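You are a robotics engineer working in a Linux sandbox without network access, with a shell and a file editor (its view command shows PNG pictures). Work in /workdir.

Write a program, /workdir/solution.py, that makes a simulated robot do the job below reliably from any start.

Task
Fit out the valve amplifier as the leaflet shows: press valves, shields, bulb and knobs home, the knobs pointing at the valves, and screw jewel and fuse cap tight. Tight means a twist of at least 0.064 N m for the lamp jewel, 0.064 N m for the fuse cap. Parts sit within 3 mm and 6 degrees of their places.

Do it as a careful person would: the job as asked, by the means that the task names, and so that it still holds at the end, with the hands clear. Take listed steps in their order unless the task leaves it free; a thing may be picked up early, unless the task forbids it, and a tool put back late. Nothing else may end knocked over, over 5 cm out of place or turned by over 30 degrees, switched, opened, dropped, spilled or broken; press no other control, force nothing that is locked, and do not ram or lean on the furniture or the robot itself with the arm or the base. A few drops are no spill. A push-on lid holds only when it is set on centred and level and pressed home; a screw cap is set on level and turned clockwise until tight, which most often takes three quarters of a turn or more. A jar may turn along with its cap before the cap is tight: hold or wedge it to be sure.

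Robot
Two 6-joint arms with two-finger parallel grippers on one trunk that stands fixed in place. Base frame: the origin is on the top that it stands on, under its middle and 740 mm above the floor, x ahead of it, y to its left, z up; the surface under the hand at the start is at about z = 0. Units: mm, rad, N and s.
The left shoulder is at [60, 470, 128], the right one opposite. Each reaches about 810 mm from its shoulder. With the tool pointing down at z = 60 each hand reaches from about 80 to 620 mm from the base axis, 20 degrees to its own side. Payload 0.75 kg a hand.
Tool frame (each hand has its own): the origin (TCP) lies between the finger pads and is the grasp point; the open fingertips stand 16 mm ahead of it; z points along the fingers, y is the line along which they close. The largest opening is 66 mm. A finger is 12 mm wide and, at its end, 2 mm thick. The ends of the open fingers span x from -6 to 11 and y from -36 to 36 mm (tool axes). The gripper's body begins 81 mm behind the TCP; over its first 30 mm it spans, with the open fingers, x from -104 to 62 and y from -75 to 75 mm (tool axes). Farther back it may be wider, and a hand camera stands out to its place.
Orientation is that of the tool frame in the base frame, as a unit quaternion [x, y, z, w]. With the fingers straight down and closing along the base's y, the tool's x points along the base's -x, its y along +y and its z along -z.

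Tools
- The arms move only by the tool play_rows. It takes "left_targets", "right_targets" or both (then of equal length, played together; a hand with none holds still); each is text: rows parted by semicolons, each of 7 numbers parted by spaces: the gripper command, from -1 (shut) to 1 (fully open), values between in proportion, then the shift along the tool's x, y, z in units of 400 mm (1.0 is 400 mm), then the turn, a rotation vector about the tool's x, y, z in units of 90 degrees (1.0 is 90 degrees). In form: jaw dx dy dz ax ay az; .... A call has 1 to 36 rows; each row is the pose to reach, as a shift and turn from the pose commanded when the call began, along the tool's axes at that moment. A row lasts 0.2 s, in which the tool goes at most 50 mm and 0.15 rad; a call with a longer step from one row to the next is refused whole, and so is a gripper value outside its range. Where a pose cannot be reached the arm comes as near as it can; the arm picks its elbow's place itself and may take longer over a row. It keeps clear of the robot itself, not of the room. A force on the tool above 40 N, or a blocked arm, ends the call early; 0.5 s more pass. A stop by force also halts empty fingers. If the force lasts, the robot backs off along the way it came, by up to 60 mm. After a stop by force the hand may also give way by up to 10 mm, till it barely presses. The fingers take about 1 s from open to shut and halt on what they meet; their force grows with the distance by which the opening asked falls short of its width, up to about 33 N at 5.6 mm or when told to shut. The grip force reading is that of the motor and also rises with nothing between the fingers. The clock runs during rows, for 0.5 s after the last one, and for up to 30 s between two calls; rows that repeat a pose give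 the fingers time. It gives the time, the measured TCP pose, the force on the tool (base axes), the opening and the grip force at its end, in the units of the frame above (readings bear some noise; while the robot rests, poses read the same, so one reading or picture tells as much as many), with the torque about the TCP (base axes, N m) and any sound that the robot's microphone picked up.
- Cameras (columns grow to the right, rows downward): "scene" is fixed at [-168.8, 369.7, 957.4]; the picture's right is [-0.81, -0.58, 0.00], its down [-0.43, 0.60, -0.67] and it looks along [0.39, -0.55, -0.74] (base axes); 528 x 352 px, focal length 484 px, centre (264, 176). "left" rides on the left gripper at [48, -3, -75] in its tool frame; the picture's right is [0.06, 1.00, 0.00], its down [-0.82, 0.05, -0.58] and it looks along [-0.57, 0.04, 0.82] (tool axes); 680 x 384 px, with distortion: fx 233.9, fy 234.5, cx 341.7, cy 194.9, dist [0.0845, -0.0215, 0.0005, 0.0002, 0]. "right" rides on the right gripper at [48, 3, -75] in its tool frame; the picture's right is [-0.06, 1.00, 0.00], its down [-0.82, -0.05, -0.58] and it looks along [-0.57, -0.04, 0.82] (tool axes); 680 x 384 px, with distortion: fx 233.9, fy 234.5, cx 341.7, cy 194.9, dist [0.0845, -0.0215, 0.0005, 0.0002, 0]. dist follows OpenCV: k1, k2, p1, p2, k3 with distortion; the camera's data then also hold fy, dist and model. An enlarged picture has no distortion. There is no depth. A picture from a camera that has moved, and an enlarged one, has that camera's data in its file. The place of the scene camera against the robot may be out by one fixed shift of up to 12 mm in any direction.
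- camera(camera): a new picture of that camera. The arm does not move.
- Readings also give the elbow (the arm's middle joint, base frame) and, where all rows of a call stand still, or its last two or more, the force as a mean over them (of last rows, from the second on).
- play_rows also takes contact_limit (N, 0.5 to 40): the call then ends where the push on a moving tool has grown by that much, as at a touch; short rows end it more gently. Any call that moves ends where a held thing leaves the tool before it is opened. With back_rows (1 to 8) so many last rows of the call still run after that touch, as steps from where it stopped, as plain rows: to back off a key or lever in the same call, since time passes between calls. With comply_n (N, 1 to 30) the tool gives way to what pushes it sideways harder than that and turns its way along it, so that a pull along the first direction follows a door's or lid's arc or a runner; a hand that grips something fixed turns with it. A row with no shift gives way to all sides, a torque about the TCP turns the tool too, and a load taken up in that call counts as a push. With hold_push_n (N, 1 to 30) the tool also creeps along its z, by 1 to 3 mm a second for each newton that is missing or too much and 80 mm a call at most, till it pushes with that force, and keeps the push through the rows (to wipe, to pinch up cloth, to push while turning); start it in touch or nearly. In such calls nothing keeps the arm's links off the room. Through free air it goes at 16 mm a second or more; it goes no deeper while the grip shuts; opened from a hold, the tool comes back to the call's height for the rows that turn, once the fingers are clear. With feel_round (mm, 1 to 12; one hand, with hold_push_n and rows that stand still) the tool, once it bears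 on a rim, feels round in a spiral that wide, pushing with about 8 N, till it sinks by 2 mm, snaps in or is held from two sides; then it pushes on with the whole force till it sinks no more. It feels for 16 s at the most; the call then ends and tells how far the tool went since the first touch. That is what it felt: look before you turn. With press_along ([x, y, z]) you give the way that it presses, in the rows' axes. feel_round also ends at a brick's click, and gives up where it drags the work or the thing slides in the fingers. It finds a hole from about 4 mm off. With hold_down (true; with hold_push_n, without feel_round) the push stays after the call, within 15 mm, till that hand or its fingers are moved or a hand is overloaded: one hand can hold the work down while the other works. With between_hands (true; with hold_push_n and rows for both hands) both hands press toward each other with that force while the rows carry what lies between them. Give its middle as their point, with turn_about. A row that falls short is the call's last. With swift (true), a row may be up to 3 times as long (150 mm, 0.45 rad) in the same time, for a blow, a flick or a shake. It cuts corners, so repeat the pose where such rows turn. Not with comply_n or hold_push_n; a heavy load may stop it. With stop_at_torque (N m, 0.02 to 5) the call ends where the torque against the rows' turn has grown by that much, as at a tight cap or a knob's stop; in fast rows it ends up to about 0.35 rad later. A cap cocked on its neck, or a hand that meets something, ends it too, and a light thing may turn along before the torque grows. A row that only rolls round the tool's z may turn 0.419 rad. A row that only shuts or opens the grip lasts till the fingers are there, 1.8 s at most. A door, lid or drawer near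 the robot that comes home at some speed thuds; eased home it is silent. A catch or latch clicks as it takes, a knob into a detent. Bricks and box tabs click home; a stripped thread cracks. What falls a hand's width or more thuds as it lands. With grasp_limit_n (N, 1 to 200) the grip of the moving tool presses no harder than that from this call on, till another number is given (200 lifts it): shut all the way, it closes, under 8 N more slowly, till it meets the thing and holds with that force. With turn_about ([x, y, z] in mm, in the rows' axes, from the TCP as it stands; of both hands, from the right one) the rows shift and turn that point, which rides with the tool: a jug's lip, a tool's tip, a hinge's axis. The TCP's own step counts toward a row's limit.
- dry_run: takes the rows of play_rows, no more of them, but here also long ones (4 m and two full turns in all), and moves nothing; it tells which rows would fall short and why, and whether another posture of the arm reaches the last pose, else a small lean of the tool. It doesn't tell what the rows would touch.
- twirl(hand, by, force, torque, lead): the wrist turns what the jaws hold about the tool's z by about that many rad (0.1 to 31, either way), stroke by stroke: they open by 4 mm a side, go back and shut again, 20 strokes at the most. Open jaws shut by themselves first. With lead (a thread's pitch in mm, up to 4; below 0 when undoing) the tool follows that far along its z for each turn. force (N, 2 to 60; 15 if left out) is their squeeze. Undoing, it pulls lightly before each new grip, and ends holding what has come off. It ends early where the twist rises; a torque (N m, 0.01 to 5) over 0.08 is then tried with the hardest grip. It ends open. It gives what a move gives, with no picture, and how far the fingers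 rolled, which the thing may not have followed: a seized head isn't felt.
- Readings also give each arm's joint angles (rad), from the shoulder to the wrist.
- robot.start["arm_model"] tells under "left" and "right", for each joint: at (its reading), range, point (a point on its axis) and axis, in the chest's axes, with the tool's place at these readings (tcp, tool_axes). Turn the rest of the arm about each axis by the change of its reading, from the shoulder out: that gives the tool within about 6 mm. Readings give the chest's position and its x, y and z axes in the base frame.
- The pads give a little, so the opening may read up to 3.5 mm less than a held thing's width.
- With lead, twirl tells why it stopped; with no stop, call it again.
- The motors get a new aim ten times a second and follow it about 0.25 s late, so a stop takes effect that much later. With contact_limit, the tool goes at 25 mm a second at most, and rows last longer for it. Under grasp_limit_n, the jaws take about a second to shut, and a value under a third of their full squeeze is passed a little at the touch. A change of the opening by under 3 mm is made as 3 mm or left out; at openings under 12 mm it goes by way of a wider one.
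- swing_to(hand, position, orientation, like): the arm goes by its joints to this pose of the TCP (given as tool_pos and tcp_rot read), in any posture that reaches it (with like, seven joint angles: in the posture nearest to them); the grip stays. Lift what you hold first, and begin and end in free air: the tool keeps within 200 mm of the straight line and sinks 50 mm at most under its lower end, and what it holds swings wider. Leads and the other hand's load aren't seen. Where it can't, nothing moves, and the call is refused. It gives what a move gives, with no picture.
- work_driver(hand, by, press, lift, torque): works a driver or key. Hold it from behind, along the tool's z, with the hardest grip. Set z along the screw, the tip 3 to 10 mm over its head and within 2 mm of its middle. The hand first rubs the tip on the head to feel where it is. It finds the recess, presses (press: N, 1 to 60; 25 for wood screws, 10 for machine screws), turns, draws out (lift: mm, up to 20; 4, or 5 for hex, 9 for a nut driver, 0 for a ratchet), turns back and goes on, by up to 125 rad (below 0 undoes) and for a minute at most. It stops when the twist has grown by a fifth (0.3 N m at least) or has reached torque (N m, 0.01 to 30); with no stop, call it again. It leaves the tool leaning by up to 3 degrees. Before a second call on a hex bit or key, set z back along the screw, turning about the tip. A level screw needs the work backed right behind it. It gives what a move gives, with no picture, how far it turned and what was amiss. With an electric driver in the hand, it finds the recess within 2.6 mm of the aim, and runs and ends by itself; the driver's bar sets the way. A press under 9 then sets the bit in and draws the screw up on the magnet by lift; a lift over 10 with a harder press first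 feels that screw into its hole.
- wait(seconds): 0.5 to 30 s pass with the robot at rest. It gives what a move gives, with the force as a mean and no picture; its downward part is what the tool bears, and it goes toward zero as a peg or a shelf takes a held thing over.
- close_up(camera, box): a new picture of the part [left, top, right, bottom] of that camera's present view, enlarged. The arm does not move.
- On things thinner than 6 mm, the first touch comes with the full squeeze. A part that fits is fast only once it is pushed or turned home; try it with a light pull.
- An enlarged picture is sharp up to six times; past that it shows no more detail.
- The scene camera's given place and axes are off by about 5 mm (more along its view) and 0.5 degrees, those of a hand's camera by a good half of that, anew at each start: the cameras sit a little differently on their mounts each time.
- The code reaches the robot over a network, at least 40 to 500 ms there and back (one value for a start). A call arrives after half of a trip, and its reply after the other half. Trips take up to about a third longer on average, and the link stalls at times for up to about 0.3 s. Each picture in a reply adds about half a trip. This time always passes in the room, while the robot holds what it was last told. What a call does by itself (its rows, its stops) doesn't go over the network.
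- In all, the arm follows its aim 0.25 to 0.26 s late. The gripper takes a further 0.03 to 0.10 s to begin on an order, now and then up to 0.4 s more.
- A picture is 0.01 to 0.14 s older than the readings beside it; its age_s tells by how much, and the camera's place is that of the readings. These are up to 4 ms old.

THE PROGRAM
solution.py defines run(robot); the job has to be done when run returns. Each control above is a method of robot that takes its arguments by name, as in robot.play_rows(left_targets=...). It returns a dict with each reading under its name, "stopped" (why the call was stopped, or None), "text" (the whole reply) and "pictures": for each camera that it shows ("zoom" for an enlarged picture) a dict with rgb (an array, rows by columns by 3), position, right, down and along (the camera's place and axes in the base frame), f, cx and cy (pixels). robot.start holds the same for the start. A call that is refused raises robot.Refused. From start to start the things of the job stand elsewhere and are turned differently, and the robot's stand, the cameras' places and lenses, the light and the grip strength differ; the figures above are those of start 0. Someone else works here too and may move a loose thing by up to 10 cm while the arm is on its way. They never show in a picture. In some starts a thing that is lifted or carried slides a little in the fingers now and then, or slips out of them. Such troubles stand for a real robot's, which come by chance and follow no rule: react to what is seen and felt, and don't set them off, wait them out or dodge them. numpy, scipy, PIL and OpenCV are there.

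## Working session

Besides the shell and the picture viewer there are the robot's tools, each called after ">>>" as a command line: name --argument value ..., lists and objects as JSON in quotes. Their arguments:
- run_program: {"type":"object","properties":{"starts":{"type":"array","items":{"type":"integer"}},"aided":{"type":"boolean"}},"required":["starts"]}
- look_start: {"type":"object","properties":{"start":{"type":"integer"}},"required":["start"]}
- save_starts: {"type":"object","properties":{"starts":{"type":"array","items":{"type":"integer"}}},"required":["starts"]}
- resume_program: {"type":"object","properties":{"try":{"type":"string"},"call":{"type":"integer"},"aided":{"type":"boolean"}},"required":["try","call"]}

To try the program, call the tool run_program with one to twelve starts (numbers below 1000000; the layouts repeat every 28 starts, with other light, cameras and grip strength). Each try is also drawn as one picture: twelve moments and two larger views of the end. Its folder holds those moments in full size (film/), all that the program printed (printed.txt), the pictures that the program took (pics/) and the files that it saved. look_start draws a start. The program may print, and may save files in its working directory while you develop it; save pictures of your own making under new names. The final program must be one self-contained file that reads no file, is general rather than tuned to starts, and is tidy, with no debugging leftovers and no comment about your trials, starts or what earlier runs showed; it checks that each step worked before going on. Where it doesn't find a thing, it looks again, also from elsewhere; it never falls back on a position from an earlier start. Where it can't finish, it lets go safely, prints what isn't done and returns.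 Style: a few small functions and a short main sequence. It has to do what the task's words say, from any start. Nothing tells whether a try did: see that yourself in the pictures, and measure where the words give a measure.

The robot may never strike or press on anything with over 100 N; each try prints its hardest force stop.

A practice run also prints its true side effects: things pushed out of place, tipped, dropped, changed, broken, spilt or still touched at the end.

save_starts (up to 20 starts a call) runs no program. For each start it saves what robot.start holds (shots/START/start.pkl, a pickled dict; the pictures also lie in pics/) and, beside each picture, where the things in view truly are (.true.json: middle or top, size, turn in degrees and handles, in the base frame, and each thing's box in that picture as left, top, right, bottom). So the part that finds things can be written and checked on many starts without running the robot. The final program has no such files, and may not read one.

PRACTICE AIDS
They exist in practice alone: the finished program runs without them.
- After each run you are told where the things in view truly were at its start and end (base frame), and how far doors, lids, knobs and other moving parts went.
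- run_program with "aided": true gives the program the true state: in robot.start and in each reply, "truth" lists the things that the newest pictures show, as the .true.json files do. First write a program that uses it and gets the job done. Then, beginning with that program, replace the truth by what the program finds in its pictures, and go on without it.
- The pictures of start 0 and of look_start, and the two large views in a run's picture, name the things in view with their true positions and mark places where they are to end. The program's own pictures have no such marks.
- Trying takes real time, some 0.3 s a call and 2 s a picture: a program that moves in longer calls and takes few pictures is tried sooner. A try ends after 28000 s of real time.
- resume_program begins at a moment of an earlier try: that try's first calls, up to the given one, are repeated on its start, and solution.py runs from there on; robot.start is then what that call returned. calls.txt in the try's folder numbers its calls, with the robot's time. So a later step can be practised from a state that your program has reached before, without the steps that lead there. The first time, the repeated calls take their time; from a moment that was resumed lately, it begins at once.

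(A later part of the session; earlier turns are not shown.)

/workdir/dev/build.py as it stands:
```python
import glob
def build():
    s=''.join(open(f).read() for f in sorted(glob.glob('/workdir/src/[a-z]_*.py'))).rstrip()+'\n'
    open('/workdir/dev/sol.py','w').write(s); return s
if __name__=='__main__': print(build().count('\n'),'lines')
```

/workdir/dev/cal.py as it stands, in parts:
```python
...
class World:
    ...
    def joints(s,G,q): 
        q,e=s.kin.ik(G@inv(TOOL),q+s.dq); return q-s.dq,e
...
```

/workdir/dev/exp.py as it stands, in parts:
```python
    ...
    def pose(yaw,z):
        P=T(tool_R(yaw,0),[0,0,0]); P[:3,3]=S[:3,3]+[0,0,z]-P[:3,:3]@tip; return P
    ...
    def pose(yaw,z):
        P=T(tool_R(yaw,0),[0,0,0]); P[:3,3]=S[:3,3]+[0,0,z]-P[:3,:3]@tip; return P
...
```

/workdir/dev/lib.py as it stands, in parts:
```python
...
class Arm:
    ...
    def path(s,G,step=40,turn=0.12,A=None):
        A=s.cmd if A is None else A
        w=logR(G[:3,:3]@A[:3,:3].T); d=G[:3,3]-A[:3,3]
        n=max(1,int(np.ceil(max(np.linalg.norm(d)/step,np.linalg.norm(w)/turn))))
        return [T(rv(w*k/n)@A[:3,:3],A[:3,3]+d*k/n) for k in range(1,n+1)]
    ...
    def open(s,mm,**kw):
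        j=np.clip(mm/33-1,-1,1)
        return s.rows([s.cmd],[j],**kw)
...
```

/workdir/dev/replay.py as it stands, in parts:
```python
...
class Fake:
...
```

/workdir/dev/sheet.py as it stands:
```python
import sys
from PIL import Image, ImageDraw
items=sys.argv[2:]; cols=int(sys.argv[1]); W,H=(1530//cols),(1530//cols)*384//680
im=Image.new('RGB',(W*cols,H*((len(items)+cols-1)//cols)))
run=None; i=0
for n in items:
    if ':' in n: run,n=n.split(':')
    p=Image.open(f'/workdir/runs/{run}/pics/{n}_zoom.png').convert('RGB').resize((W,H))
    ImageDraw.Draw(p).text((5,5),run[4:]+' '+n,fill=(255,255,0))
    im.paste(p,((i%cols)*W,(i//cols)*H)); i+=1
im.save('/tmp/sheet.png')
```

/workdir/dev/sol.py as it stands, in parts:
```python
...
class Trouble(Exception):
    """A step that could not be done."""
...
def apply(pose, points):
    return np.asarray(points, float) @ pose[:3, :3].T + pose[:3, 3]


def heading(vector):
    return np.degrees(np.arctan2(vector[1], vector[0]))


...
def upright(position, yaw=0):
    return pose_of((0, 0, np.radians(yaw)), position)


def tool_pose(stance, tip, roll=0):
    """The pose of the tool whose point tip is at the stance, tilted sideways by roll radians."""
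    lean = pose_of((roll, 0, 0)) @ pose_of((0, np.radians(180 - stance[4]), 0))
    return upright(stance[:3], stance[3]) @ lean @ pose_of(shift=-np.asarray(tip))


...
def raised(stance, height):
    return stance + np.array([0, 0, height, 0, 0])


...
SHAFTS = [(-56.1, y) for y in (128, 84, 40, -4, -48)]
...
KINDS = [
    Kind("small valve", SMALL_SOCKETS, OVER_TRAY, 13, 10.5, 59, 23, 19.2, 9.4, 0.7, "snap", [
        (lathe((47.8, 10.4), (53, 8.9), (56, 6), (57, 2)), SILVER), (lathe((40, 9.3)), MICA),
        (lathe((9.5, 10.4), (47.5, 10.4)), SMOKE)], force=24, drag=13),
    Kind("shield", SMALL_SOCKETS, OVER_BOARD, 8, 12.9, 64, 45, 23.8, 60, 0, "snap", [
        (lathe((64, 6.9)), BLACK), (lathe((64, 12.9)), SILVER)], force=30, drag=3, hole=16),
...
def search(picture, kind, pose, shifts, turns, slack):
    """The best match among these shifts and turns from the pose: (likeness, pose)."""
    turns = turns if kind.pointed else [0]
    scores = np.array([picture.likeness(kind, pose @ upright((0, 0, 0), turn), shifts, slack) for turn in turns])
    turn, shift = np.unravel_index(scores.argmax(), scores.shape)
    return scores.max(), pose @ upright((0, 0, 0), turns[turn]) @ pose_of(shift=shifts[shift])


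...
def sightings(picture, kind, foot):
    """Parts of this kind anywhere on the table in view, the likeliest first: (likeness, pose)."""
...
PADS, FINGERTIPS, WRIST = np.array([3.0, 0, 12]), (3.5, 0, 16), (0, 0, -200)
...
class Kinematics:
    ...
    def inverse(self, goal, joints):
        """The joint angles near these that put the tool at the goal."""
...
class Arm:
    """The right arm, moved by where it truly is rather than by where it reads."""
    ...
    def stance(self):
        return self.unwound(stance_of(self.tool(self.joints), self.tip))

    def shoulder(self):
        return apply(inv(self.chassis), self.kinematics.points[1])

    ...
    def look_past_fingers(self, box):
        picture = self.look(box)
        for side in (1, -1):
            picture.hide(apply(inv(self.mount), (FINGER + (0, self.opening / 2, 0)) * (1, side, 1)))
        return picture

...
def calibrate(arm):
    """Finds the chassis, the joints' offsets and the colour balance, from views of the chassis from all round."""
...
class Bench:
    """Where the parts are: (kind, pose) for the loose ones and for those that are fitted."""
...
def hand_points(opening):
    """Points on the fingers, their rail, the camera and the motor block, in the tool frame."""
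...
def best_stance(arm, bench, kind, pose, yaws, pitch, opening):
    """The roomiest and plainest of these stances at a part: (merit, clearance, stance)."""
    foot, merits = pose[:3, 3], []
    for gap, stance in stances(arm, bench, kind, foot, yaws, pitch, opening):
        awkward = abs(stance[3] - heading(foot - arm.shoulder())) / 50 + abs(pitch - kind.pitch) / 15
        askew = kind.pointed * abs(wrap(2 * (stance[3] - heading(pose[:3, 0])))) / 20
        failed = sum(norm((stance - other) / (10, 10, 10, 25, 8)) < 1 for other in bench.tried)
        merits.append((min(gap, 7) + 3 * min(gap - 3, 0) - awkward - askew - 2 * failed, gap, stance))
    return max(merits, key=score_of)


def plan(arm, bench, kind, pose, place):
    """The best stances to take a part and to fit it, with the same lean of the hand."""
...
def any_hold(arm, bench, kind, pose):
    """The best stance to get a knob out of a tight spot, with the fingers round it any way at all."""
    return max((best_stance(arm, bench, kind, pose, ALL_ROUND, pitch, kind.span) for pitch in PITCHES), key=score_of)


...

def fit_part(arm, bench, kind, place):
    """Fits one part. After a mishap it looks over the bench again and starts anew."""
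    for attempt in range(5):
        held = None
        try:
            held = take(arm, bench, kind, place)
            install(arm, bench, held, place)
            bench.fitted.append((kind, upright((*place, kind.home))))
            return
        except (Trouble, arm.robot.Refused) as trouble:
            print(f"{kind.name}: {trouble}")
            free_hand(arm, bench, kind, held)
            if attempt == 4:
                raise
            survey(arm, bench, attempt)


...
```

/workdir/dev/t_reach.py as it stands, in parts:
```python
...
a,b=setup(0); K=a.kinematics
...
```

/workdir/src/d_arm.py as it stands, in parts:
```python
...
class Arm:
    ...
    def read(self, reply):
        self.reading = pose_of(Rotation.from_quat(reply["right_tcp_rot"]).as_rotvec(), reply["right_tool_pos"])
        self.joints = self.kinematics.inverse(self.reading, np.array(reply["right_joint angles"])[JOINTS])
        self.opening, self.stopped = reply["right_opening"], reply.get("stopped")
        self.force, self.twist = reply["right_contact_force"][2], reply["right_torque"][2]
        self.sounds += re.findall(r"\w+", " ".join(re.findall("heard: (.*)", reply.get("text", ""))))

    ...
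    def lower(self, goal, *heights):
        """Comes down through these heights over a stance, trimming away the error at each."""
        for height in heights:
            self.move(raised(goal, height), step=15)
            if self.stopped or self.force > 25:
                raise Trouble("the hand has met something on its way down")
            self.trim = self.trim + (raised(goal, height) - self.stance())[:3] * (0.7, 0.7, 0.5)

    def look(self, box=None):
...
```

View /tmp/sheet.png

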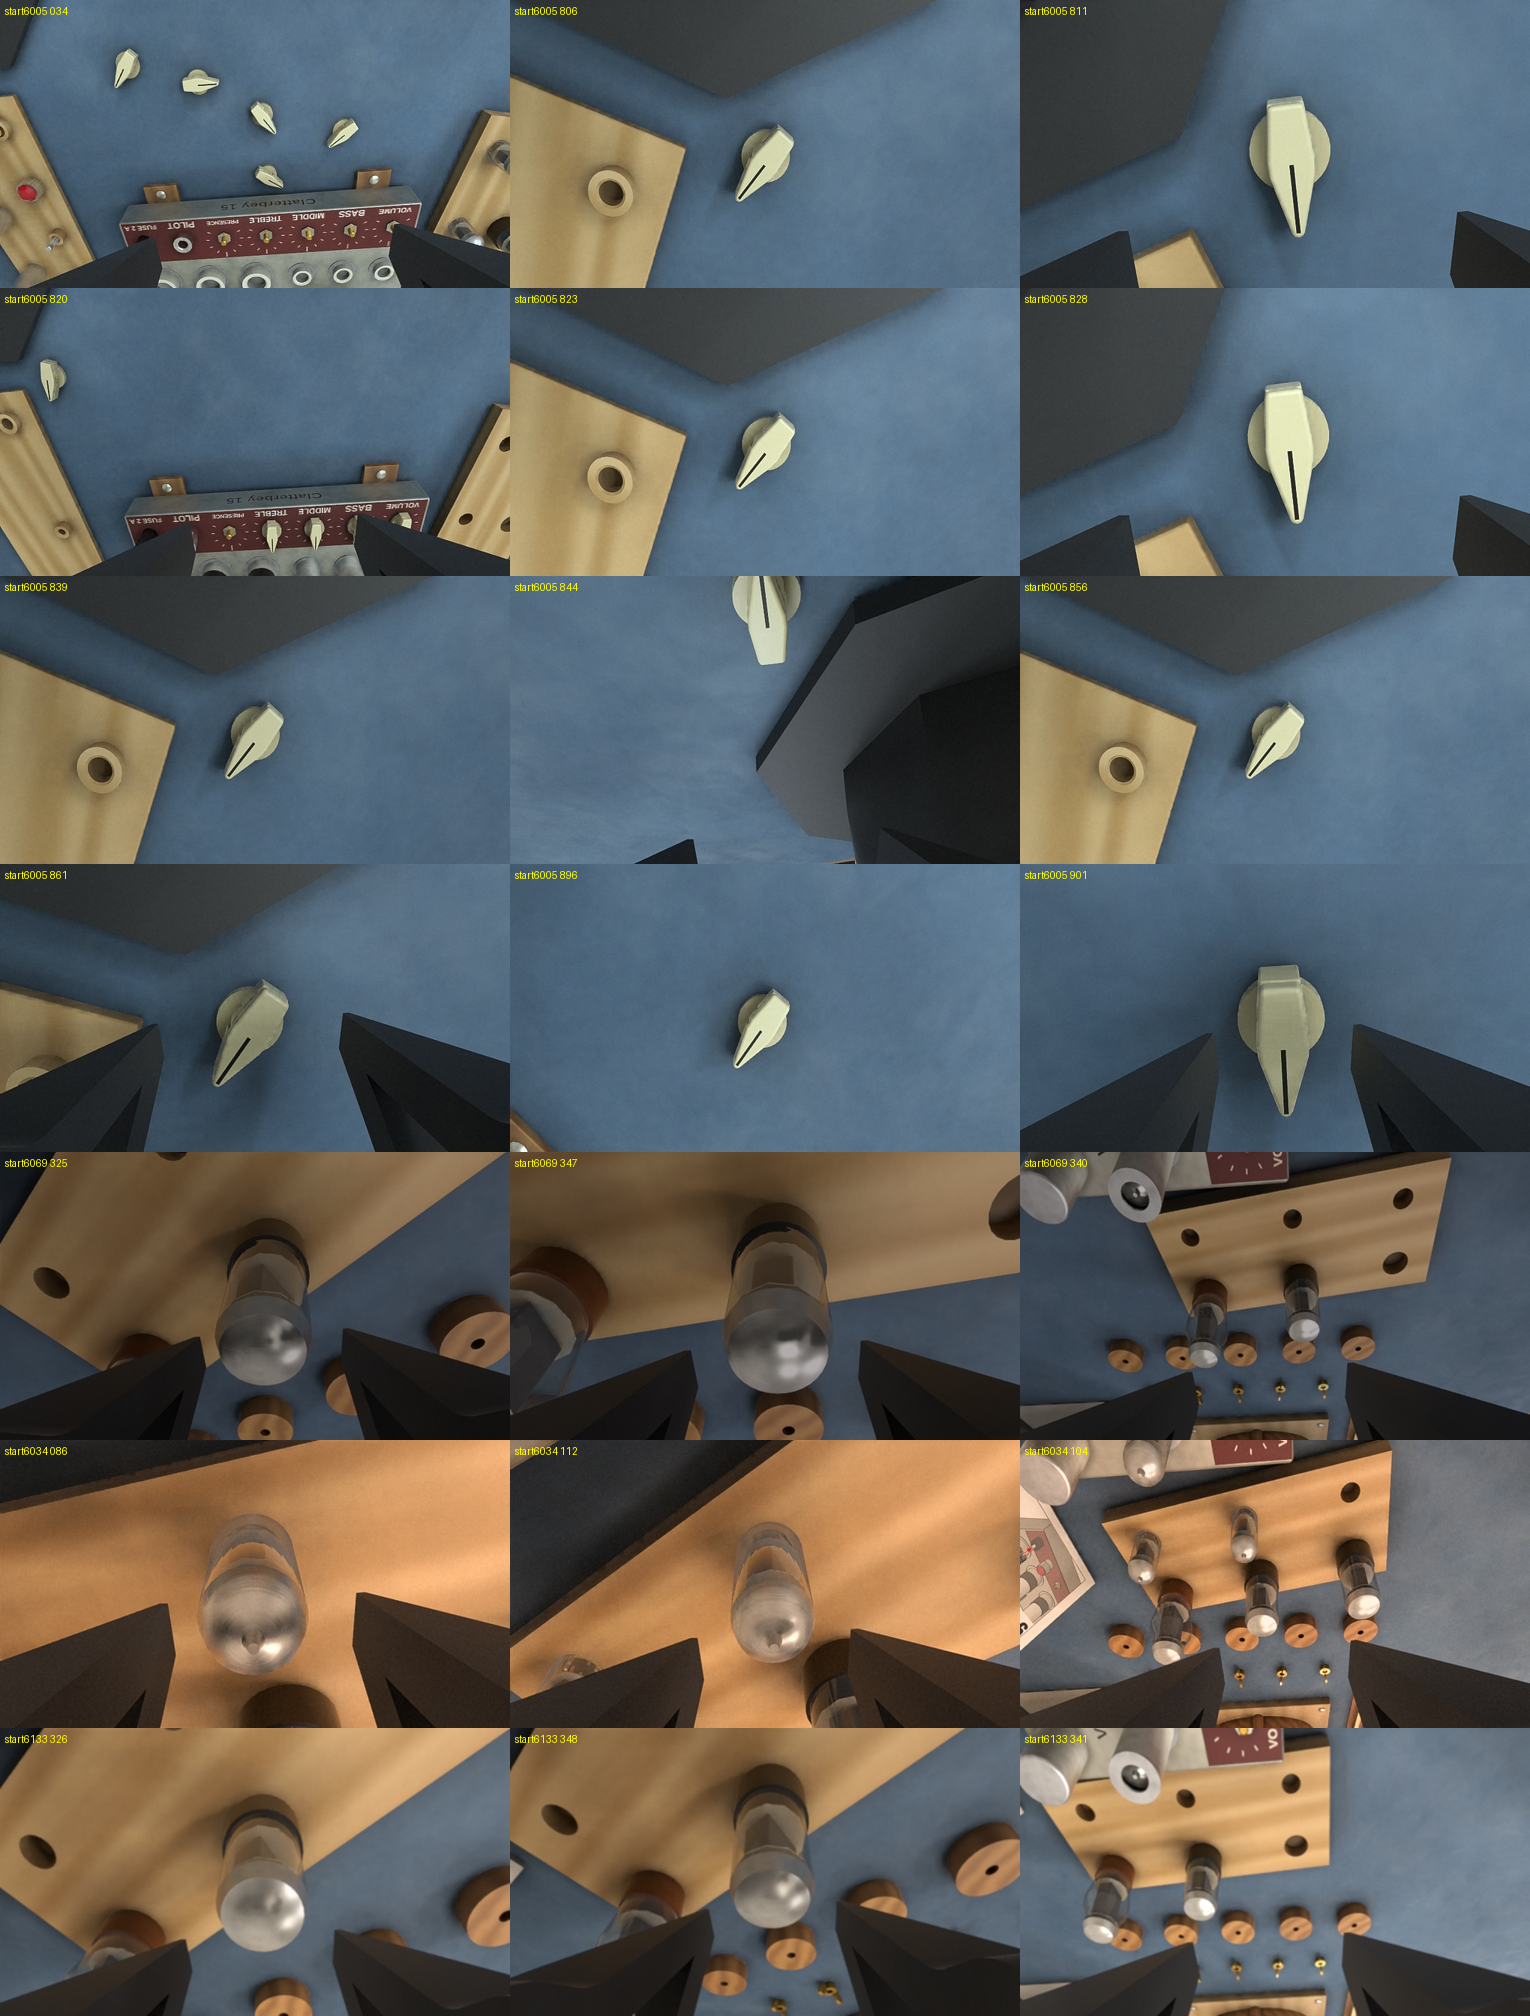

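```bash
cd /workdir; sed 's/LAST=18/LAST=8/' dev/full.py > solution.py; cat solution.py | head -8
```

```text
import sys; sys.path.insert(0,'/workdir/dev')

import tracing as tr
from hook import Proxy,S,save,sol
RESUME=None; LAST=8
def run(robot):
    robot=Proxy(robot); first=0; fails=0
    try:
```

>>> run_program --starts '[6069,6034,6133]' --aided true

```text
start 6069: the program ran to its end; ended at 488 s after 326 calls; force stops 0; side effects: none; picture: runs/064_start6069/film.png
truly, at the start (base frame, mm): glass fuse middle [347.0, -440.0, 24.0], turned -65.0 degrees; small valve middle [210.0, -25.0, 43.0], turned -84.0 degrees; valve shield middle [270.0, -536.0, 40.0], turned -65.0 degrees; small valve middle [294.0, -16.0, 43.0], turned -84.0 degrees; valve shield middle [343.0, -502.0, 40.0], turned -65.0 degrees; small valve middle [379.0, -7.0, 43.0], turned -84.0 degrees; valve shield middle [415.0, -468.0, 40.0], turned -65.0 degrees; power valve middle [204.0, 29.0, 49.0], turned -84.0 degrees; power valve middle [289.0, 38.0, 49.0], turned -84.0 degrees; rectifier valve middle [373.0, 47.0, 57.0], turned -84.0 degrees; pilot bulb middle [238.0, -492.0, 21.0], turned -65.0 degrees; lamp jewel middle [292.0, -466.0, 20.0], turned -65.0 degrees; fuse cap middle [401.0, -415.0, 17.0], turned -65.0 degrees; pointer knob middle [205.0, -93.0, 8.0], turned -62.0 degrees; pointer knob middle [238.0, -136.0, 8.0], turned -96.0 degrees; pointer knob middle [242.0, -177.0, 8.0], turned -72.0 degrees
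truly, at the end (base frame, mm): glass fuse middle [347.0, -440.0, 24.0], turned -65.0 degrees; small valve middle [378.0, -84.0, 82.0], turned -129.0 degrees; valve shield middle [378.0, -130.0, 83.0], turned -2.0 degrees; valve shield middle [378.0, -176.0, 83.0], turned -4.0 degrees; small valve middle [378.0, -176.0, 82.0], turned -155.0 degrees; valve shield middle [378.0, -84.0, 83.0], turned -4.0 degrees; power valve middle [378.0, -229.0, 95.0], turned -113.0 degrees; power valve middle [378.0, -281.0, 95.0], turned -93.0 degrees; rectifier valve middle [374.0, 47.0, 57.0], turned -84.0 degrees; lamp jewel middle [292.0, -466.0, 20.0], turned -65.0 degrees; fuse cap middle [401.0, -415.0, 17.0], turned -65.0 degrees; pointer knob middle [205.0, -93.0, 8.0], turned -62.0 degrees; pointer knob middle [238.0, -136.0, 8.0], turned -96.0 degrees; pointer knob middle [242.0, -177.0, 8.0], turned -72.0 degrees; pointer knob middle [193.0, -283.0, 8.0], turned -48.0 degrees; pointer knob middle [251.0, -244.0, 8.0], turned -109.0 degrees

start 6034: the program ran to its end; ended at 571 s after 330 calls; force stops 0; side effects: none; picture: runs/064_start6034/film.png
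truly, at the start (base frame, mm): glass fuse middle [364.0, -438.0, 24.0], turned -80.0 degrees; small valve middle [253.0, -19.0, 43.0], turned -81.0 degrees; valve shield middle [265.0, -510.0, 40.0], turned -80.0 degrees; small valve middle [337.0, -6.0, 43.0], turned -81.0 degrees; valve shield middle [344.0, -497.0, 40.0], turned -80.0 degrees; small valve middle [421.0, 8.0, 43.0], turned -81.0 degrees; valve shield middle [423.0, -483.0, 40.0], turned -80.0 degrees; power valve middle [245.0, 34.0, 49.0], turned -81.0 degrees; power valve middle [329.0, 48.0, 49.0], turned -81.0 degrees; rectifier valve middle [412.0, 61.0, 57.0], turned -81.0 degrees; pilot bulb middle [246.0, -459.0, 21.0], turned -80.0 degrees; lamp jewel middle [305.0, -449.0, 20.0], turned -80.0 degrees; fuse cap middle [423.0, -428.0, 17.0], turned -80.0 degrees; pointer knob middle [188.0, -87.0, 8.0], turned -73.0 degrees; pointer knob middle [287.0, -207.0, 8.0], turned -142.0 degrees; pointer knob middle [202.0, -218.0, 8.0], turned -78.0 degrees
truly, at the end (base frame, mm): glass fuse middle [364.0, -438.0, 24.0], turned -80.0 degrees; valve shield middle [378.0, -84.0, 83.0], turned -20.0 degrees; valve shield middle [378.0, -176.0, 83.0], turned -5.0 degrees; small valve middle [378.0, -176.0, 82.0], turned -104.0 degrees; valve shield middle [378.0, -130.0, 83.0], turned -38.0 degrees; power valve middle [379.0, -227.0, 95.0], turned -111.0 degrees; power valve middle [378.0, -280.0, 94.0], turned -91.0 degrees; rectifier valve middle [412.0, 61.0, 57.0], turned -81.0 degrees; lamp jewel middle [305.0, -449.0, 20.0], turned -80.0 degrees; fuse cap middle [423.0, -428.0, 17.0], turned -80.0 degrees; pointer knob middle [188.0, -87.0, 8.0], turned -73.0 degrees; pointer knob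 middle [287.0, -207.0, 8.0], turned -142.0 degrees; pointer knob middle [202.0, -218.0, 8.0], turned -78.0 degrees; pointer knob middle [249.0, -272.0, 8.0], turned -59.0 degrees; pointer knob middle [237.0, -356.0, 8.0], turned -95.0 degrees; valve block middle [332.0, 23.0, 10.0], turned -81.0 degrees

start 6133: the program ran to its end; ended at 458 s after 328 calls; force stops 0; side effects: none; picture: runs/064_start6133/film.png
truly, at the start (base frame, mm): glass fuse middle [356.0, -399.0, 24.0], turned -81.0 degrees; small valve middle [293.0, -27.0, 43.0], turned -87.0 degrees; valve shield middle [256.0, -469.0, 40.0], turned -81.0 degrees; small valve middle [378.0, -22.0, 43.0], turned -87.0 degrees; valve shield middle [335.0, -457.0, 40.0], turned -81.0 degrees; small valve middle [463.0, -17.0, 43.0], turned -87.0 degrees; valve shield middle [414.0, -444.0, 40.0], turned -81.0 degrees; power valve middle [290.0, 27.0, 49.0], turned -87.0 degrees; power valve middle [374.0, 32.0, 49.0], turned -87.0 degrees; rectifier valve middle [459.0, 37.0, 57.0], turned -87.0 degrees; lamp jewel middle [297.0, -408.0, 20.0], turned -81.0 degrees; fuse cap middle [415.0, -389.0, 17.0], turned -81.0 degrees; pointer knob middle [175.0, -103.0, 8.0], turned -64.0 degrees; pointer knob middle [165.0, -207.0, 8.0], turned -124.0 degrees; pointer knob middle [271.0, -174.0, 8.0], turned -105.0 degrees; pointer knob middle [229.0, -263.0, 8.0], turned -5.0 degrees
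truly, at the end (base frame, mm): glass fuse middle [356.0, -399.0, 24.0], turned -81.0 degrees; valve shield middle [378.0, -84.0, 83.0], turned -39.0 degrees; valve shield middle [378.0, -130.0, 83.0], turned -39.0 degrees; small valve middle [379.0, -176.0, 82.0], turned 115.0 degrees; valve shield middle [378.0, -176.0, 83.0], turned -38.0 degrees; power valve middle [378.0, -228.0, 94.0], turned -116.0 degrees; power valve middle [378.0, -280.0, 94.0], turned -96.0 degrees; rectifier valve middle [459.0, 37.0, 57.0], turned -86.0 degrees; lamp jewel middle [297.0, -408.0, 20.0], turned -81.0 degrees; fuse cap middle [415.0, -390.0, 17.0], turned -81.0 degrees; pointer knob middle [175.0, -103.0, 8.0], turned -64.0 degrees; pointer knob middle [165.0, -207.0, 8.0], turned -124.0 degrees; pointer knob middle [271.0, -174.0, 8.0], turned -105.0 degrees; pointer knob middle [229.0, -263.0, 8.0], turned -5.0 degrees; pointer knob middle [244.0, -323.0, 8.0], turned -110.0 degrees; ukulele leaflet middle [617.0, 440.0, 133.0], turned -90.0 degrees
```

```bash
cd /workdir; cp dev/sol.py solution.py; grep -A22 "^== 7" runs/064_start6069/trace.txt | grep -v pic; grep -A22 "^== 7" runs/064_start6133/trace.txt | grep -v pic;  grep -A24 "^== 1" runs/064_start6034/trace.txt | grep -v pic; echo; echo "grip errors over all traces:"; cat runs/0{34,36,64}*/trace.txt | grep "grip 0 err" | python -c "
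import sys,re,numpy as np
E=np.array([[float(x) for x in re.search(r'\[(.*)\]',l).group(1).split()] for l in sys.stdin]); n=np.linalg.norm(E,axis=1)
print(len(E),np.percentile(n,[50,90,97,99,100]).round(1)); print(E[n>3])"
```

```text
== 7 call 288 t 439
power valve (0, -70)
    289 take z 133.5 yaw 41 err -0.2 5.8 9.5 0.6 1.1 push 0 F [-1 -1 -2] T 0.03 o 36.5
    290 take z 130.0 yaw 66 err -2.2 4.9 6.0 0.4 0.5 push 0 F [-3 -4 -1] T 0.00 o 36.5
    293 take z 130.4 yaw 61 err -3.4 4.4 6.4 0.6 0.7 push 0 F [ -4 -10  -4] T 0.03 o 40.6
    294 take z 71.4 yaw 60 err -3.5 4.8 8.9 0.5 0.7 push 0 F [ 5 10  2] T 0.02 o 40.6
    295 take z 54.8 yaw 61 err -3.2 4.5 4.2 0.6 0.7 push 0 F [1 2 2] T -0.03 o 40.6
    297 take z 44.4 yaw 60 err 1.2 0.1 -1.1 0.3 0.1 push 0 F [2 6 1] T 0.00 o 40.6
    298 take z 19.0 yaw 60 err 1.4 0.8 0.4 0.4 0.5 push 0 F [-1 -3  0] T 0.02 o 40.6
    299 take z 3.3 yaw 60 err 1.8 0.8 0.8 0.3 0.4 push 0 F [1 1 2] T -0.01 o 40.6
    grip 0 err [ 1.2  0.5 -0.4] o 27.6
    301 take z 18.0 yaw 60 err 0.9 -0.2 5.5 0.3 1.1 push 0 F [ 0  1 -4] T -0.02 o 27.6
    302 take z 42.8 yaw 60 err 0.1 -2.1 5.3 0.2 1.2 push 0 F [ 0  0 -3] T 0.00 o 27.6
  took, opening 27.6 held [12.5  0.  58.6] grasp [-88. 248.   3.  60.  10.] yaw 50 head 0
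    303 hover z 133.6 yaw 61 err -9.1 -11.7 9.6 0.6 0.4 push 0 F [3 8 2] T 0.05 o 27.6
    304 hover z 129.2 yaw 50 err 0.8 6.8 5.2 0.5 0.7 push 0 F [4 3 1] T 0.01 o 27.6
    305 hover z 55.2 yaw 51 err 0.9 7.6 4.8 0.6 0.6 push 0 F [0 1 2] T 0.06 o 27.6
    306 hover z 38.6 yaw 51 err -0.8 3.1 3.2 0.5 0.6 push 0 F [1 0 1] T 0.01 o 27.6
  seat [-0.   0.   0.  50.  10.3] tip [12.5  0.  58.6] opening 27.6 TRUE -1.2,0.1,-1.0/1
== 7 call 290 t 414
power valve (0, -70)
    291 take z 133.7 yaw 41 err 2.3 0.8 9.7 0.5 1.4 push 0 F [ 0  0 -3] T -0.02 o 36.6
    292 take z 133.0 yaw 59 err 0.6 3.7 9.0 0.5 1.0 push 0 F [-1 -2  1] T -0.05 o 36.6
    295 take z 132.3 yaw 61 err -11.7 -15.6 8.3 0.6 0.9 push 0 F [-5 -7 -4] T 0.00 o 40.7
    296 take z 75.6 yaw 61 err 0.3 3.3 13.1 0.5 0.8 push 0 F [ 7 11  3] T -0.02 o 40.7
    297 take z 57.4 yaw 60 err -0.3 1.7 6.9 0.4 0.8 push 0 F [ 7 11  2] T 0.00 o 40.7
    299 take z 49.4 yaw 60 err -1.1 0.1 3.9 0.3 0.8 push 0 F [ 7 10  2] T 0.03 o 40.7
    300 take z 18.6 yaw 60 err 1.3 -0.5 0.1 0.2 1.1 push 0 F [0 1 2] T 0.01 o 40.7
    301 take z -1.3 yaw 60 err 1.2 -1.1 -3.8 0.2 0.4 push 0 F [1 1 2] T 0.02 o 40.7
    grip 0 err [ 1.2 -1.3 -4.5] o 27.6
    303 take z 16.9 yaw 60 err 1.3 0.0 4.3 0.2 1.2 push 0 F [ 0  0 -2] T 0.01 o 27.6
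    304 take z 40.4 yaw 60 err 1.4 0.4 2.9 0.3 1.2 push 0 F [ 0 -1 -3] T 0.03 o 27.6
  took, opening 27.6 held [10.3  0.  54.9] grasp [ -3. 241.   3.  60.  10.] yaw 50 head 0
    305 hover z 134.6 yaw 60 err -24.1 -35.4 10.6 0.1 0.8 push 0 F [3 5 0] T -0.01 o 27.6
    306 hover z 129.7 yaw 51 err 2.3 2.7 5.7 0.6 0.8 push 0 F [5 3 2] T 0.01 o 27.6
    307 hover z 56.4 yaw 50 err 3.0 2.4 6.0 -0.0 0.7 push 0 F [0 0 2] T 0.04 o 27.6
    308 hover z 39.1 yaw 50 err 0.1 1.0 3.7 -0.1 0.6 push 0 F [0 0 2] T -0.01 o 27.6
  seat [ 0.   0.   0.  50.  10.4] tip [10.3  0.  54.9] opening 27.6 TRUE 0.7,0.1,-1.1/1
== 1 call 60 t 149
small valve (0, 80)
    61 take z 129.3 yaw 50 err 1.6 3.5 5.3 -0.1 0.6 push 0 F [-4 -6 -3] T 0.03 o 28.3
    62 take z 131.3 yaw 60 err -1.8 2.8 7.3 0.3 0.8 push 0 F [3 6 1] T -0.04 o 28.3
    65 take z 129.3 yaw 90 err -3.1 -0.0 5.3 0.2 0.9 push 0 F [-6 -8 -4] T -0.03 o 32.2
    66 take z 42.5 yaw 90 err 0.7 3.9 0.0 0.2 0.0 push 0 F [1 2 0] T -0.01 o 32.2
    67 take z 28.2 yaw 90 err -0.1 2.2 -2.3 0.2 -0.2 push 0 F [2 3 2] T -0.02 o 32.2
    69 take z 19.3 yaw 90 err -1.5 -0.3 -6.2 0.1 -0.7 push 0 F [3 7 1] T 0.01 o 32.2
    70 take z 7.8 yaw 90 err -0.1 1.8 7.9 0.2 0.2 push 0 F [1 2 1] T -0.01 o 32.2
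    71 take z -10.3 yaw 90 err -0.1 1.2 5.2 0.4 0.2 push 0 F [1 0 3] T 0.00 o 32.2
    grip 0 err [-0.4 -0.2  3.5] o 19.2
    73 take z 0.2 yaw 91 err 1.0 0.0 5.7 0.6 0.8 push 0 F [ 0  1 -3] T -0.01 o 19.2
    74 take z 25.3 yaw 91 err 0.9 0.8 5.8 0.6 0.8 push 0 F [ 1  2 -3] T -0.01 o 19.2
  took, opening 19.2 held [ 2.9  0.  38.5] grasp [-41. 205. -15.  90.   0.] yaw 60 head 0
    75 hover z 135.3 yaw 90 err -8.9 -12.3 11.3 0.1 1.5 push 0 F [6 9 3] T 0.01 o 19.2
    76 hover z 128.9 yaw 60 err 0.4 3.5 4.9 0.4 0.8 push 0 F [5 7 2] T 0.00 o 19.2
    77 hover z 48.6 yaw 60 err 1.3 4.1 4.2 0.1 0.7 push 0 F [0 0 1] T -0.01 o 19.2
    78 hover z 31.7 yaw 60 err -1.2 1.6 2.3 0.2 0.4 push 0 F [0 0 1] T 0.01 o 19.2
  seat [ 0.   0.  -0.  60.   0.2] tip [ 2.9  0.  38.5] opening 19.2 TRUE 0.5,-0.9,-0.1/0
    80 lead z 24.0 yaw 60 err -1.5 1.0 1.6 0.2 0.4 push 0 F [0 1 2] T -0.01 o 19.2
    81 lead z 17.9 yaw 60 err -0.1 1.3 0.5 0.2 0.5 push 0 F [0 2 2] T -0.01 o 19.2

grip errors over all traces:
458 [1.2 3.  4.7 6.  6.6]
[[ 0.3  0.2 -3.1]
 [ 0.8  0.7 -4.4]
 [-0.6 -1.2 -3.2]
 [ 1.  -0.9 -3.5]
 [ 0.8  0.1 -3.3]
 [-0.7  0.1 -4.5]
 [-0.1 -2.1 -5.5]
 [-0.2 -0.2 -4.8]
 [ 0.2 -0.3 -3. ]
 [-0.5 -0.3 -5.7]
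 [-0.7 -0.1 -3.7]
 [-0.1 -0.9 -4.5]
 [-0.8 -0.1 -5.6]
 [-0.1 -1.8 -2.8]
 [-0.4 -0.2 -3.6]
 [ 0.3 -0.1 -3.8]
 [-0.1 -0.6 -6.5]
 [-0.5 -0.4 -5.9]
 [-1.   0.2 -2.9]
 [-1.4  0.3 -6. ]
 [ 0.4 -0.4 -4.4]
 [-0.4 -1.1 -3. ]
 [-0.4  0.2 -5. ]
 [ 0.1 -0.2 -3.1]
 [-0.9  1.  -3.8]
 [-1.1 -0.2 -5.8]
 [-0.3 -0.5 -3.6]
 [ 0.2 -0.5 -6.6]
 [ 0.2  0.2 -4.3]
 [ 1.4  2.1 -2. ]
 [-0.4  0.4  4.6]
 [ 0.2 -0.8 -3.2]
 [ 0.4 -0.  -3. ]
 [-0.9 -0.7 -3.2]
 [-0.5 -2.3 -3.4]
 [ 0.9  0.4 -4.1]
 [ 0.1  0.2 -4.8]
 [-0.7 -1.4 -6.3]
 [ 1.7  2.   3.7]
 [ 1.2 -0.1 -6.2]
 [ 0.1 -0.6 -4.3]
 [ 1.3  1.  -3.8]
 [ 0.3  0.1 -4. ]
 [ 0.5  0.  -4.1]
 [-0.4 -0.2  3.5]
 [-0.4  0.9 -3.5]
 [-0.  -0.  -3.6]
 [ 1.2 -1.3 -4.5]]
```

```bash
cd /workdir/dev; cat > t_6005.py <<'E'
from replay import *
from sol import *
import sol
np.set_printoptions(precision=1,suppress=True,linewidth=170)
r=Fake('063_start6005'); a=Arm(r)
a.move=lambda *x,**k:None; a.travel=a.move
def grip(o): a.opening=o
a.grip=grip
look=a.look
def lk(box=None):
    p=look(box); a.joints=p.joints; return p
a.look=lk
calibrate(a)
k=KINDS[-1]; b=Bench(); b.fitted=[(q,upright((*p,q.home))) for q in KINDS for p in q.places][:-1]
while True:
    a.opening=27; p=a.look_past_fingers((0,0,1,1)); f=os.path.basename(r.seen[-1]['file'])
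    if f[:3]=='806': pose=sightings(p,k,0)[0][1]; print('knob',pose[:3,3],heading(pose[:3,0]),'shoulder',a.shoulder(),norm((pose[:3,3]-a.shoulder())[:2]))
    if f[:3] in('811','828','844','861'):
        (_, room, grasp), (_, room_there, put) = plan(a, b, k, pose, SHAFTS[4])
        cramped = min(room, room_there) < 1
        if cramped: _, room, grasp = any_hold(a, b, k, pose)
        b.tried.append(grasp)
        tool=tool_pose(grasp,PADS); pts=apply(tool,hand_points(k.span if cramped else k.gape)); d=norm((pts-a.shoulder())[:,:2],axis=1); w=apply(tool,WRIST)-a.shoulder()
        print(f,'stance',a.stance(),'grasp',grasp,'cramped',cramped,'room %.1f to_base %.1f'%(room,d.min()-86),'at z',pts[d.argmin()][2].round(),'wrist',w,'fold %.1f'%(norm(w[:2]*(1,0.63))-120),'joints',a.joints.round(2).tolist())
        print('    joints wanted',a.kinematics.inverse(a.chassis@tool,a.joints).round(2).tolist())
    if f[:3]=='861': break
print(a.kinematics.limits.round(2).tolist())
E
python t_6005.py; cd ..; cat runs/0{34,36,64}*/trace.txt | python -c "
import sys,re,numpy as np
E=[]
for l in sys.stdin:
    m=re.match(r'\s+\d+ (\w+) z (\S+) yaw \S+ err (\S+) (\S+) (\S+) .*push 0',l)
    if m and float(m[2])<116 and m[1] in('take','hover','top','straight','down'): E.append(np.linalg.norm([float(m[i]) for i in (3,4,5)]))
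print(len(E),np.percentile(E,[50,90,99,99.9,100]).round(1),np.sort(E)[-12:].round(1))"; cat dev/t_reach.py | head -40
```

```text
knob [-201.8 -195.3  -51.5] -16.176631607160253 shoulder [-324.6 -257.1   75. ] 137.5033173135946
811_zoom.png stance [-201.7 -196.5   38.3  -19.8   -9.8] grasp [-201.8 -195.3  -38.3  -20.   -10. ] cramped True room 6.5 to_base 6.5 at z 49.0 wrist [160.2  48.2  94.9] fold 43.1 joints [0.28, -0.56, 2.53, 0.13, 1.35, 0.61]
    joints wanted [0.28, -0.36, 2.69, 0.13, 0.95, 0.56]
828_zoom.png stance [-201.9 -195.5   38.1  -19.9   -9.7] grasp [-201.8 -195.3  -38.3  -20.   -10. ] cramped True room 6.5 to_base 6.5 at z 49.0 wrist [160.2  48.2  94.9] fold 43.1 joints [0.29, -0.56, 2.53, 0.13, 1.34, 0.62]
    joints wanted [0.28, -0.36, 2.69, 0.13, 0.95, 0.56]
844_zoom.png stance [-203.9 -196.    35.2  160.2   39.8] grasp [-201.8 -195.3  -36.3  160.    40. ] cramped True room 8.7 to_base 14.5 at z 123.0 wrist [248.7  16.   53. ] fold 128.9 joints [0.06, -0.17, 2.4, 0.29, 1.6, -2.82]
    joints wanted [0.06, 0.05, 2.47, 0.27, 1.29, -2.9]
861_zoom.png stance [-202.4 -195.6  -24.3   20.2   -9.8] grasp [-201.8 -195.3  -38.3   20.   -10. ] cramped True room 5.3 to_base 5.3 at z 56.0 wrist [160.2  75.4  94.9] fold 47.1 joints [0.43, -0.37, 2.65, 0.05, 1.07, 0.08]
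    joints wanted [0.43, -0.32, 2.66, 0.02, 0.98, 0.08]
[[-3.05, 3.05], [-1.82, 1.22], [0.03, 3.11], [-3.05, 3.05], [-1.83, 2.2], [-3.05, 3.05]]
4286 [  1.7   6.9  11.9  16.8 324.5] [ 14.9  14.9  15.1  15.7  16.   16.1  16.6  16.8  17.7  20.6  78.5 324.5]
from t_plan2 import *
a,b=setup(0); K=a.kinematics
print(K.points.round(),K.axes.round(2),K.limits,K.tool[:3,3],sep='\n')
sh=a.shoulder()
for z in (-20,150):
  for p in (0,20,40):
    out=f'z{z} p{p}'
    for dy in (-90,-45,0,45,90):
        q=a.joints; last=None
        for r in range(350,800,3):
            st=np.r_[sh[:2]+r*np.array([np.cos(.8),np.sin(.8)]),z,np.degrees(.8)+dy,p]; T=tool_pose(st,PADS); G=a.chassis@T
            if last is None:
                for _ in range(3): q=K.inverse(G,q)
            q=K.inverse(G,q)
            if norm(K.forward(q)[0][:3,3]-G[:3,3])>.2: break
            last=(r,norm(apply(T,(0,0,-200))-sh),q[2])
        out+=' | %d %.0f %.2f'%last if last else ' | -'
    print(out)
```

```bash
cd /workdir; sed -n 772,800p runs/063_start5248/calls.txt | tr '\n' ';'; python dev/sheet.py 3 063_start5248:034 694 699 705 830 833 838 850 852 857 869 891
```

```text
772 1160.8 s play_rows;773 1161.0 s close_up;774 1163.0 s play_rows;775 1166.2 s play_rows;776 1166.4 s close_up;777 1168.2 s play_rows;778 1171.5 s play_rows;779 1174.2 s play_rows;780 1175.1 s play_rows;781 1175.2 s close_up;782 1176.3 s play_rows;783 1177.2 s play_rows;784 1178.0 s play_rows;785 1179.3 s play_rows;786 1180.3 s play_rows;787 1181.6 s play_rows;788 1183.3 s play_rows;789 1184.1 s swing_to;790 1185.2 s play_rows;791 1187.3 s play_rows;792 1187.4 s close_up;793 1220.3 s play_rows;794 1220.5 s close_up;795 1222.1 s play_rows;796 1225.4 s play_rows;797 1228.2 s play_rows;798 1229.0 s play_rows;799 1229.2 s close_up;800 1230.2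 s play_rows;
```

View /tmp/sheet.png

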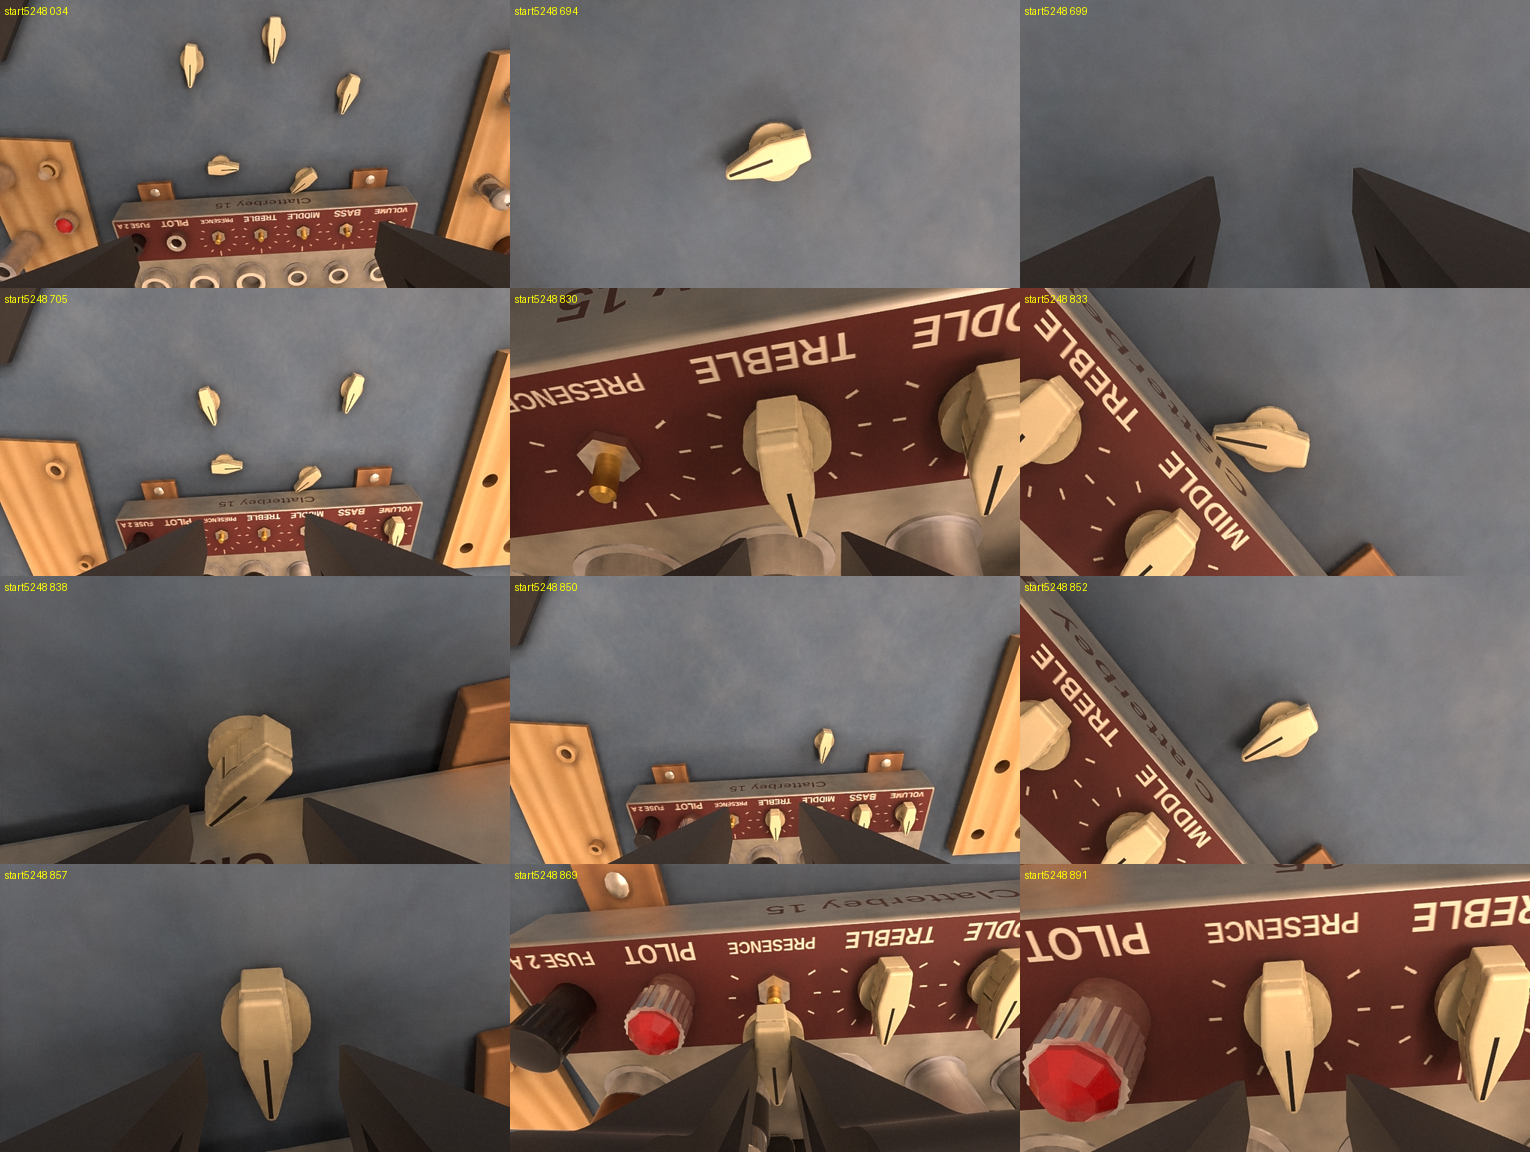

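```bash
cd /workdir; python - <<'E'
def sub(f,a,b):
    s=open('src/'+f).read(); assert s.count(a)==1,(f,a,s.count(a)); open('src/'+f,'w').write(s.replace(a,b))
sub('d_arm.py','''            if self.stopped or self.force > 25:
                raise Trouble("the hand has met something on its way down")
            self.trim = self.trim + (raised(goal, height) - self.stance())[:3] * (0.7, 0.7, 0.5)
''','''            error = (raised(goal, height) - self.stance())[:3]
            if self.stopped or self.force > 25 or norm(error) > 30:
                raise Trouble("the hand is held back on its way down")
            self.trim = self.trim + error * (0.7, 0.7, 0.5)
''')
sub('f_plan.py','- askew - 2 * failed','- askew - 3 * failed')
sub('h_fit.py','def fit_part(arm, bench, kind, place):','def fit_part(arm, bench, kind, place, attempts=8):')
sub('h_fit.py','for attempt in range(5):','for attempt in range(attempts):')
sub('h_fit.py','if attempt == 4:','if attempt == attempts - 1:')
E
python dev/build.py; diff old/solution_054.py dev/sol.py; cp dev/sol.py solution.py; cp solution.py old/solution_065.py; python -m pyflakes solution.py 2>&1 | head; python -c "
import ast;ast.parse(open('solution.py').read())
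print(max(len(l) for l in open('solution.py')))
print([(s,s%28) for s in (7024,7053,7082,7111,7135,7163,7187,7211,7241,7272,7299)])"
```

```text
1184 lines
595,597c595,598
<             if self.stopped or self.force > 25:
<                 raise Trouble("the hand has met something on its way down")
<             self.trim = self.trim + (raised(goal, height) - self.stance())[:3] * (0.7, 0.7, 0.5)
---
>             error = (raised(goal, height) - self.stance())[:3]
>             if self.stopped or self.force > 25 or norm(error) > 30:
>                 raise Trouble("the hand is held back on its way down")
>             self.trim = self.trim + error * (0.7, 0.7, 0.5)
796c797
<         merits.append((min(gap, 7) + 3 * min(gap - 3, 0) - awkward - askew - 2 * failed, gap, stance))
---
>         merits.append((min(gap, 7) + 3 * min(gap - 3, 0) - awkward - askew - 3 * failed, gap, stance))
1155c1156
< def fit_part(arm, bench, kind, place):
---
> def fit_part(arm, bench, kind, place, attempts=8):
1157c1158
<     for attempt in range(5):
---
>     for attempt in range(attempts):
1167c1168
<             if attempt == 4:
---
>             if attempt == attempts - 1:
python3.13: No module named pyflakes
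121
[(7024, 24), (7053, 25), (7082, 26), (7111, 27), (7135, 23), (7163, 23), (7187, 19), (7211, 15), (7241, 17), (7272, 20), (7299, 19)]
```

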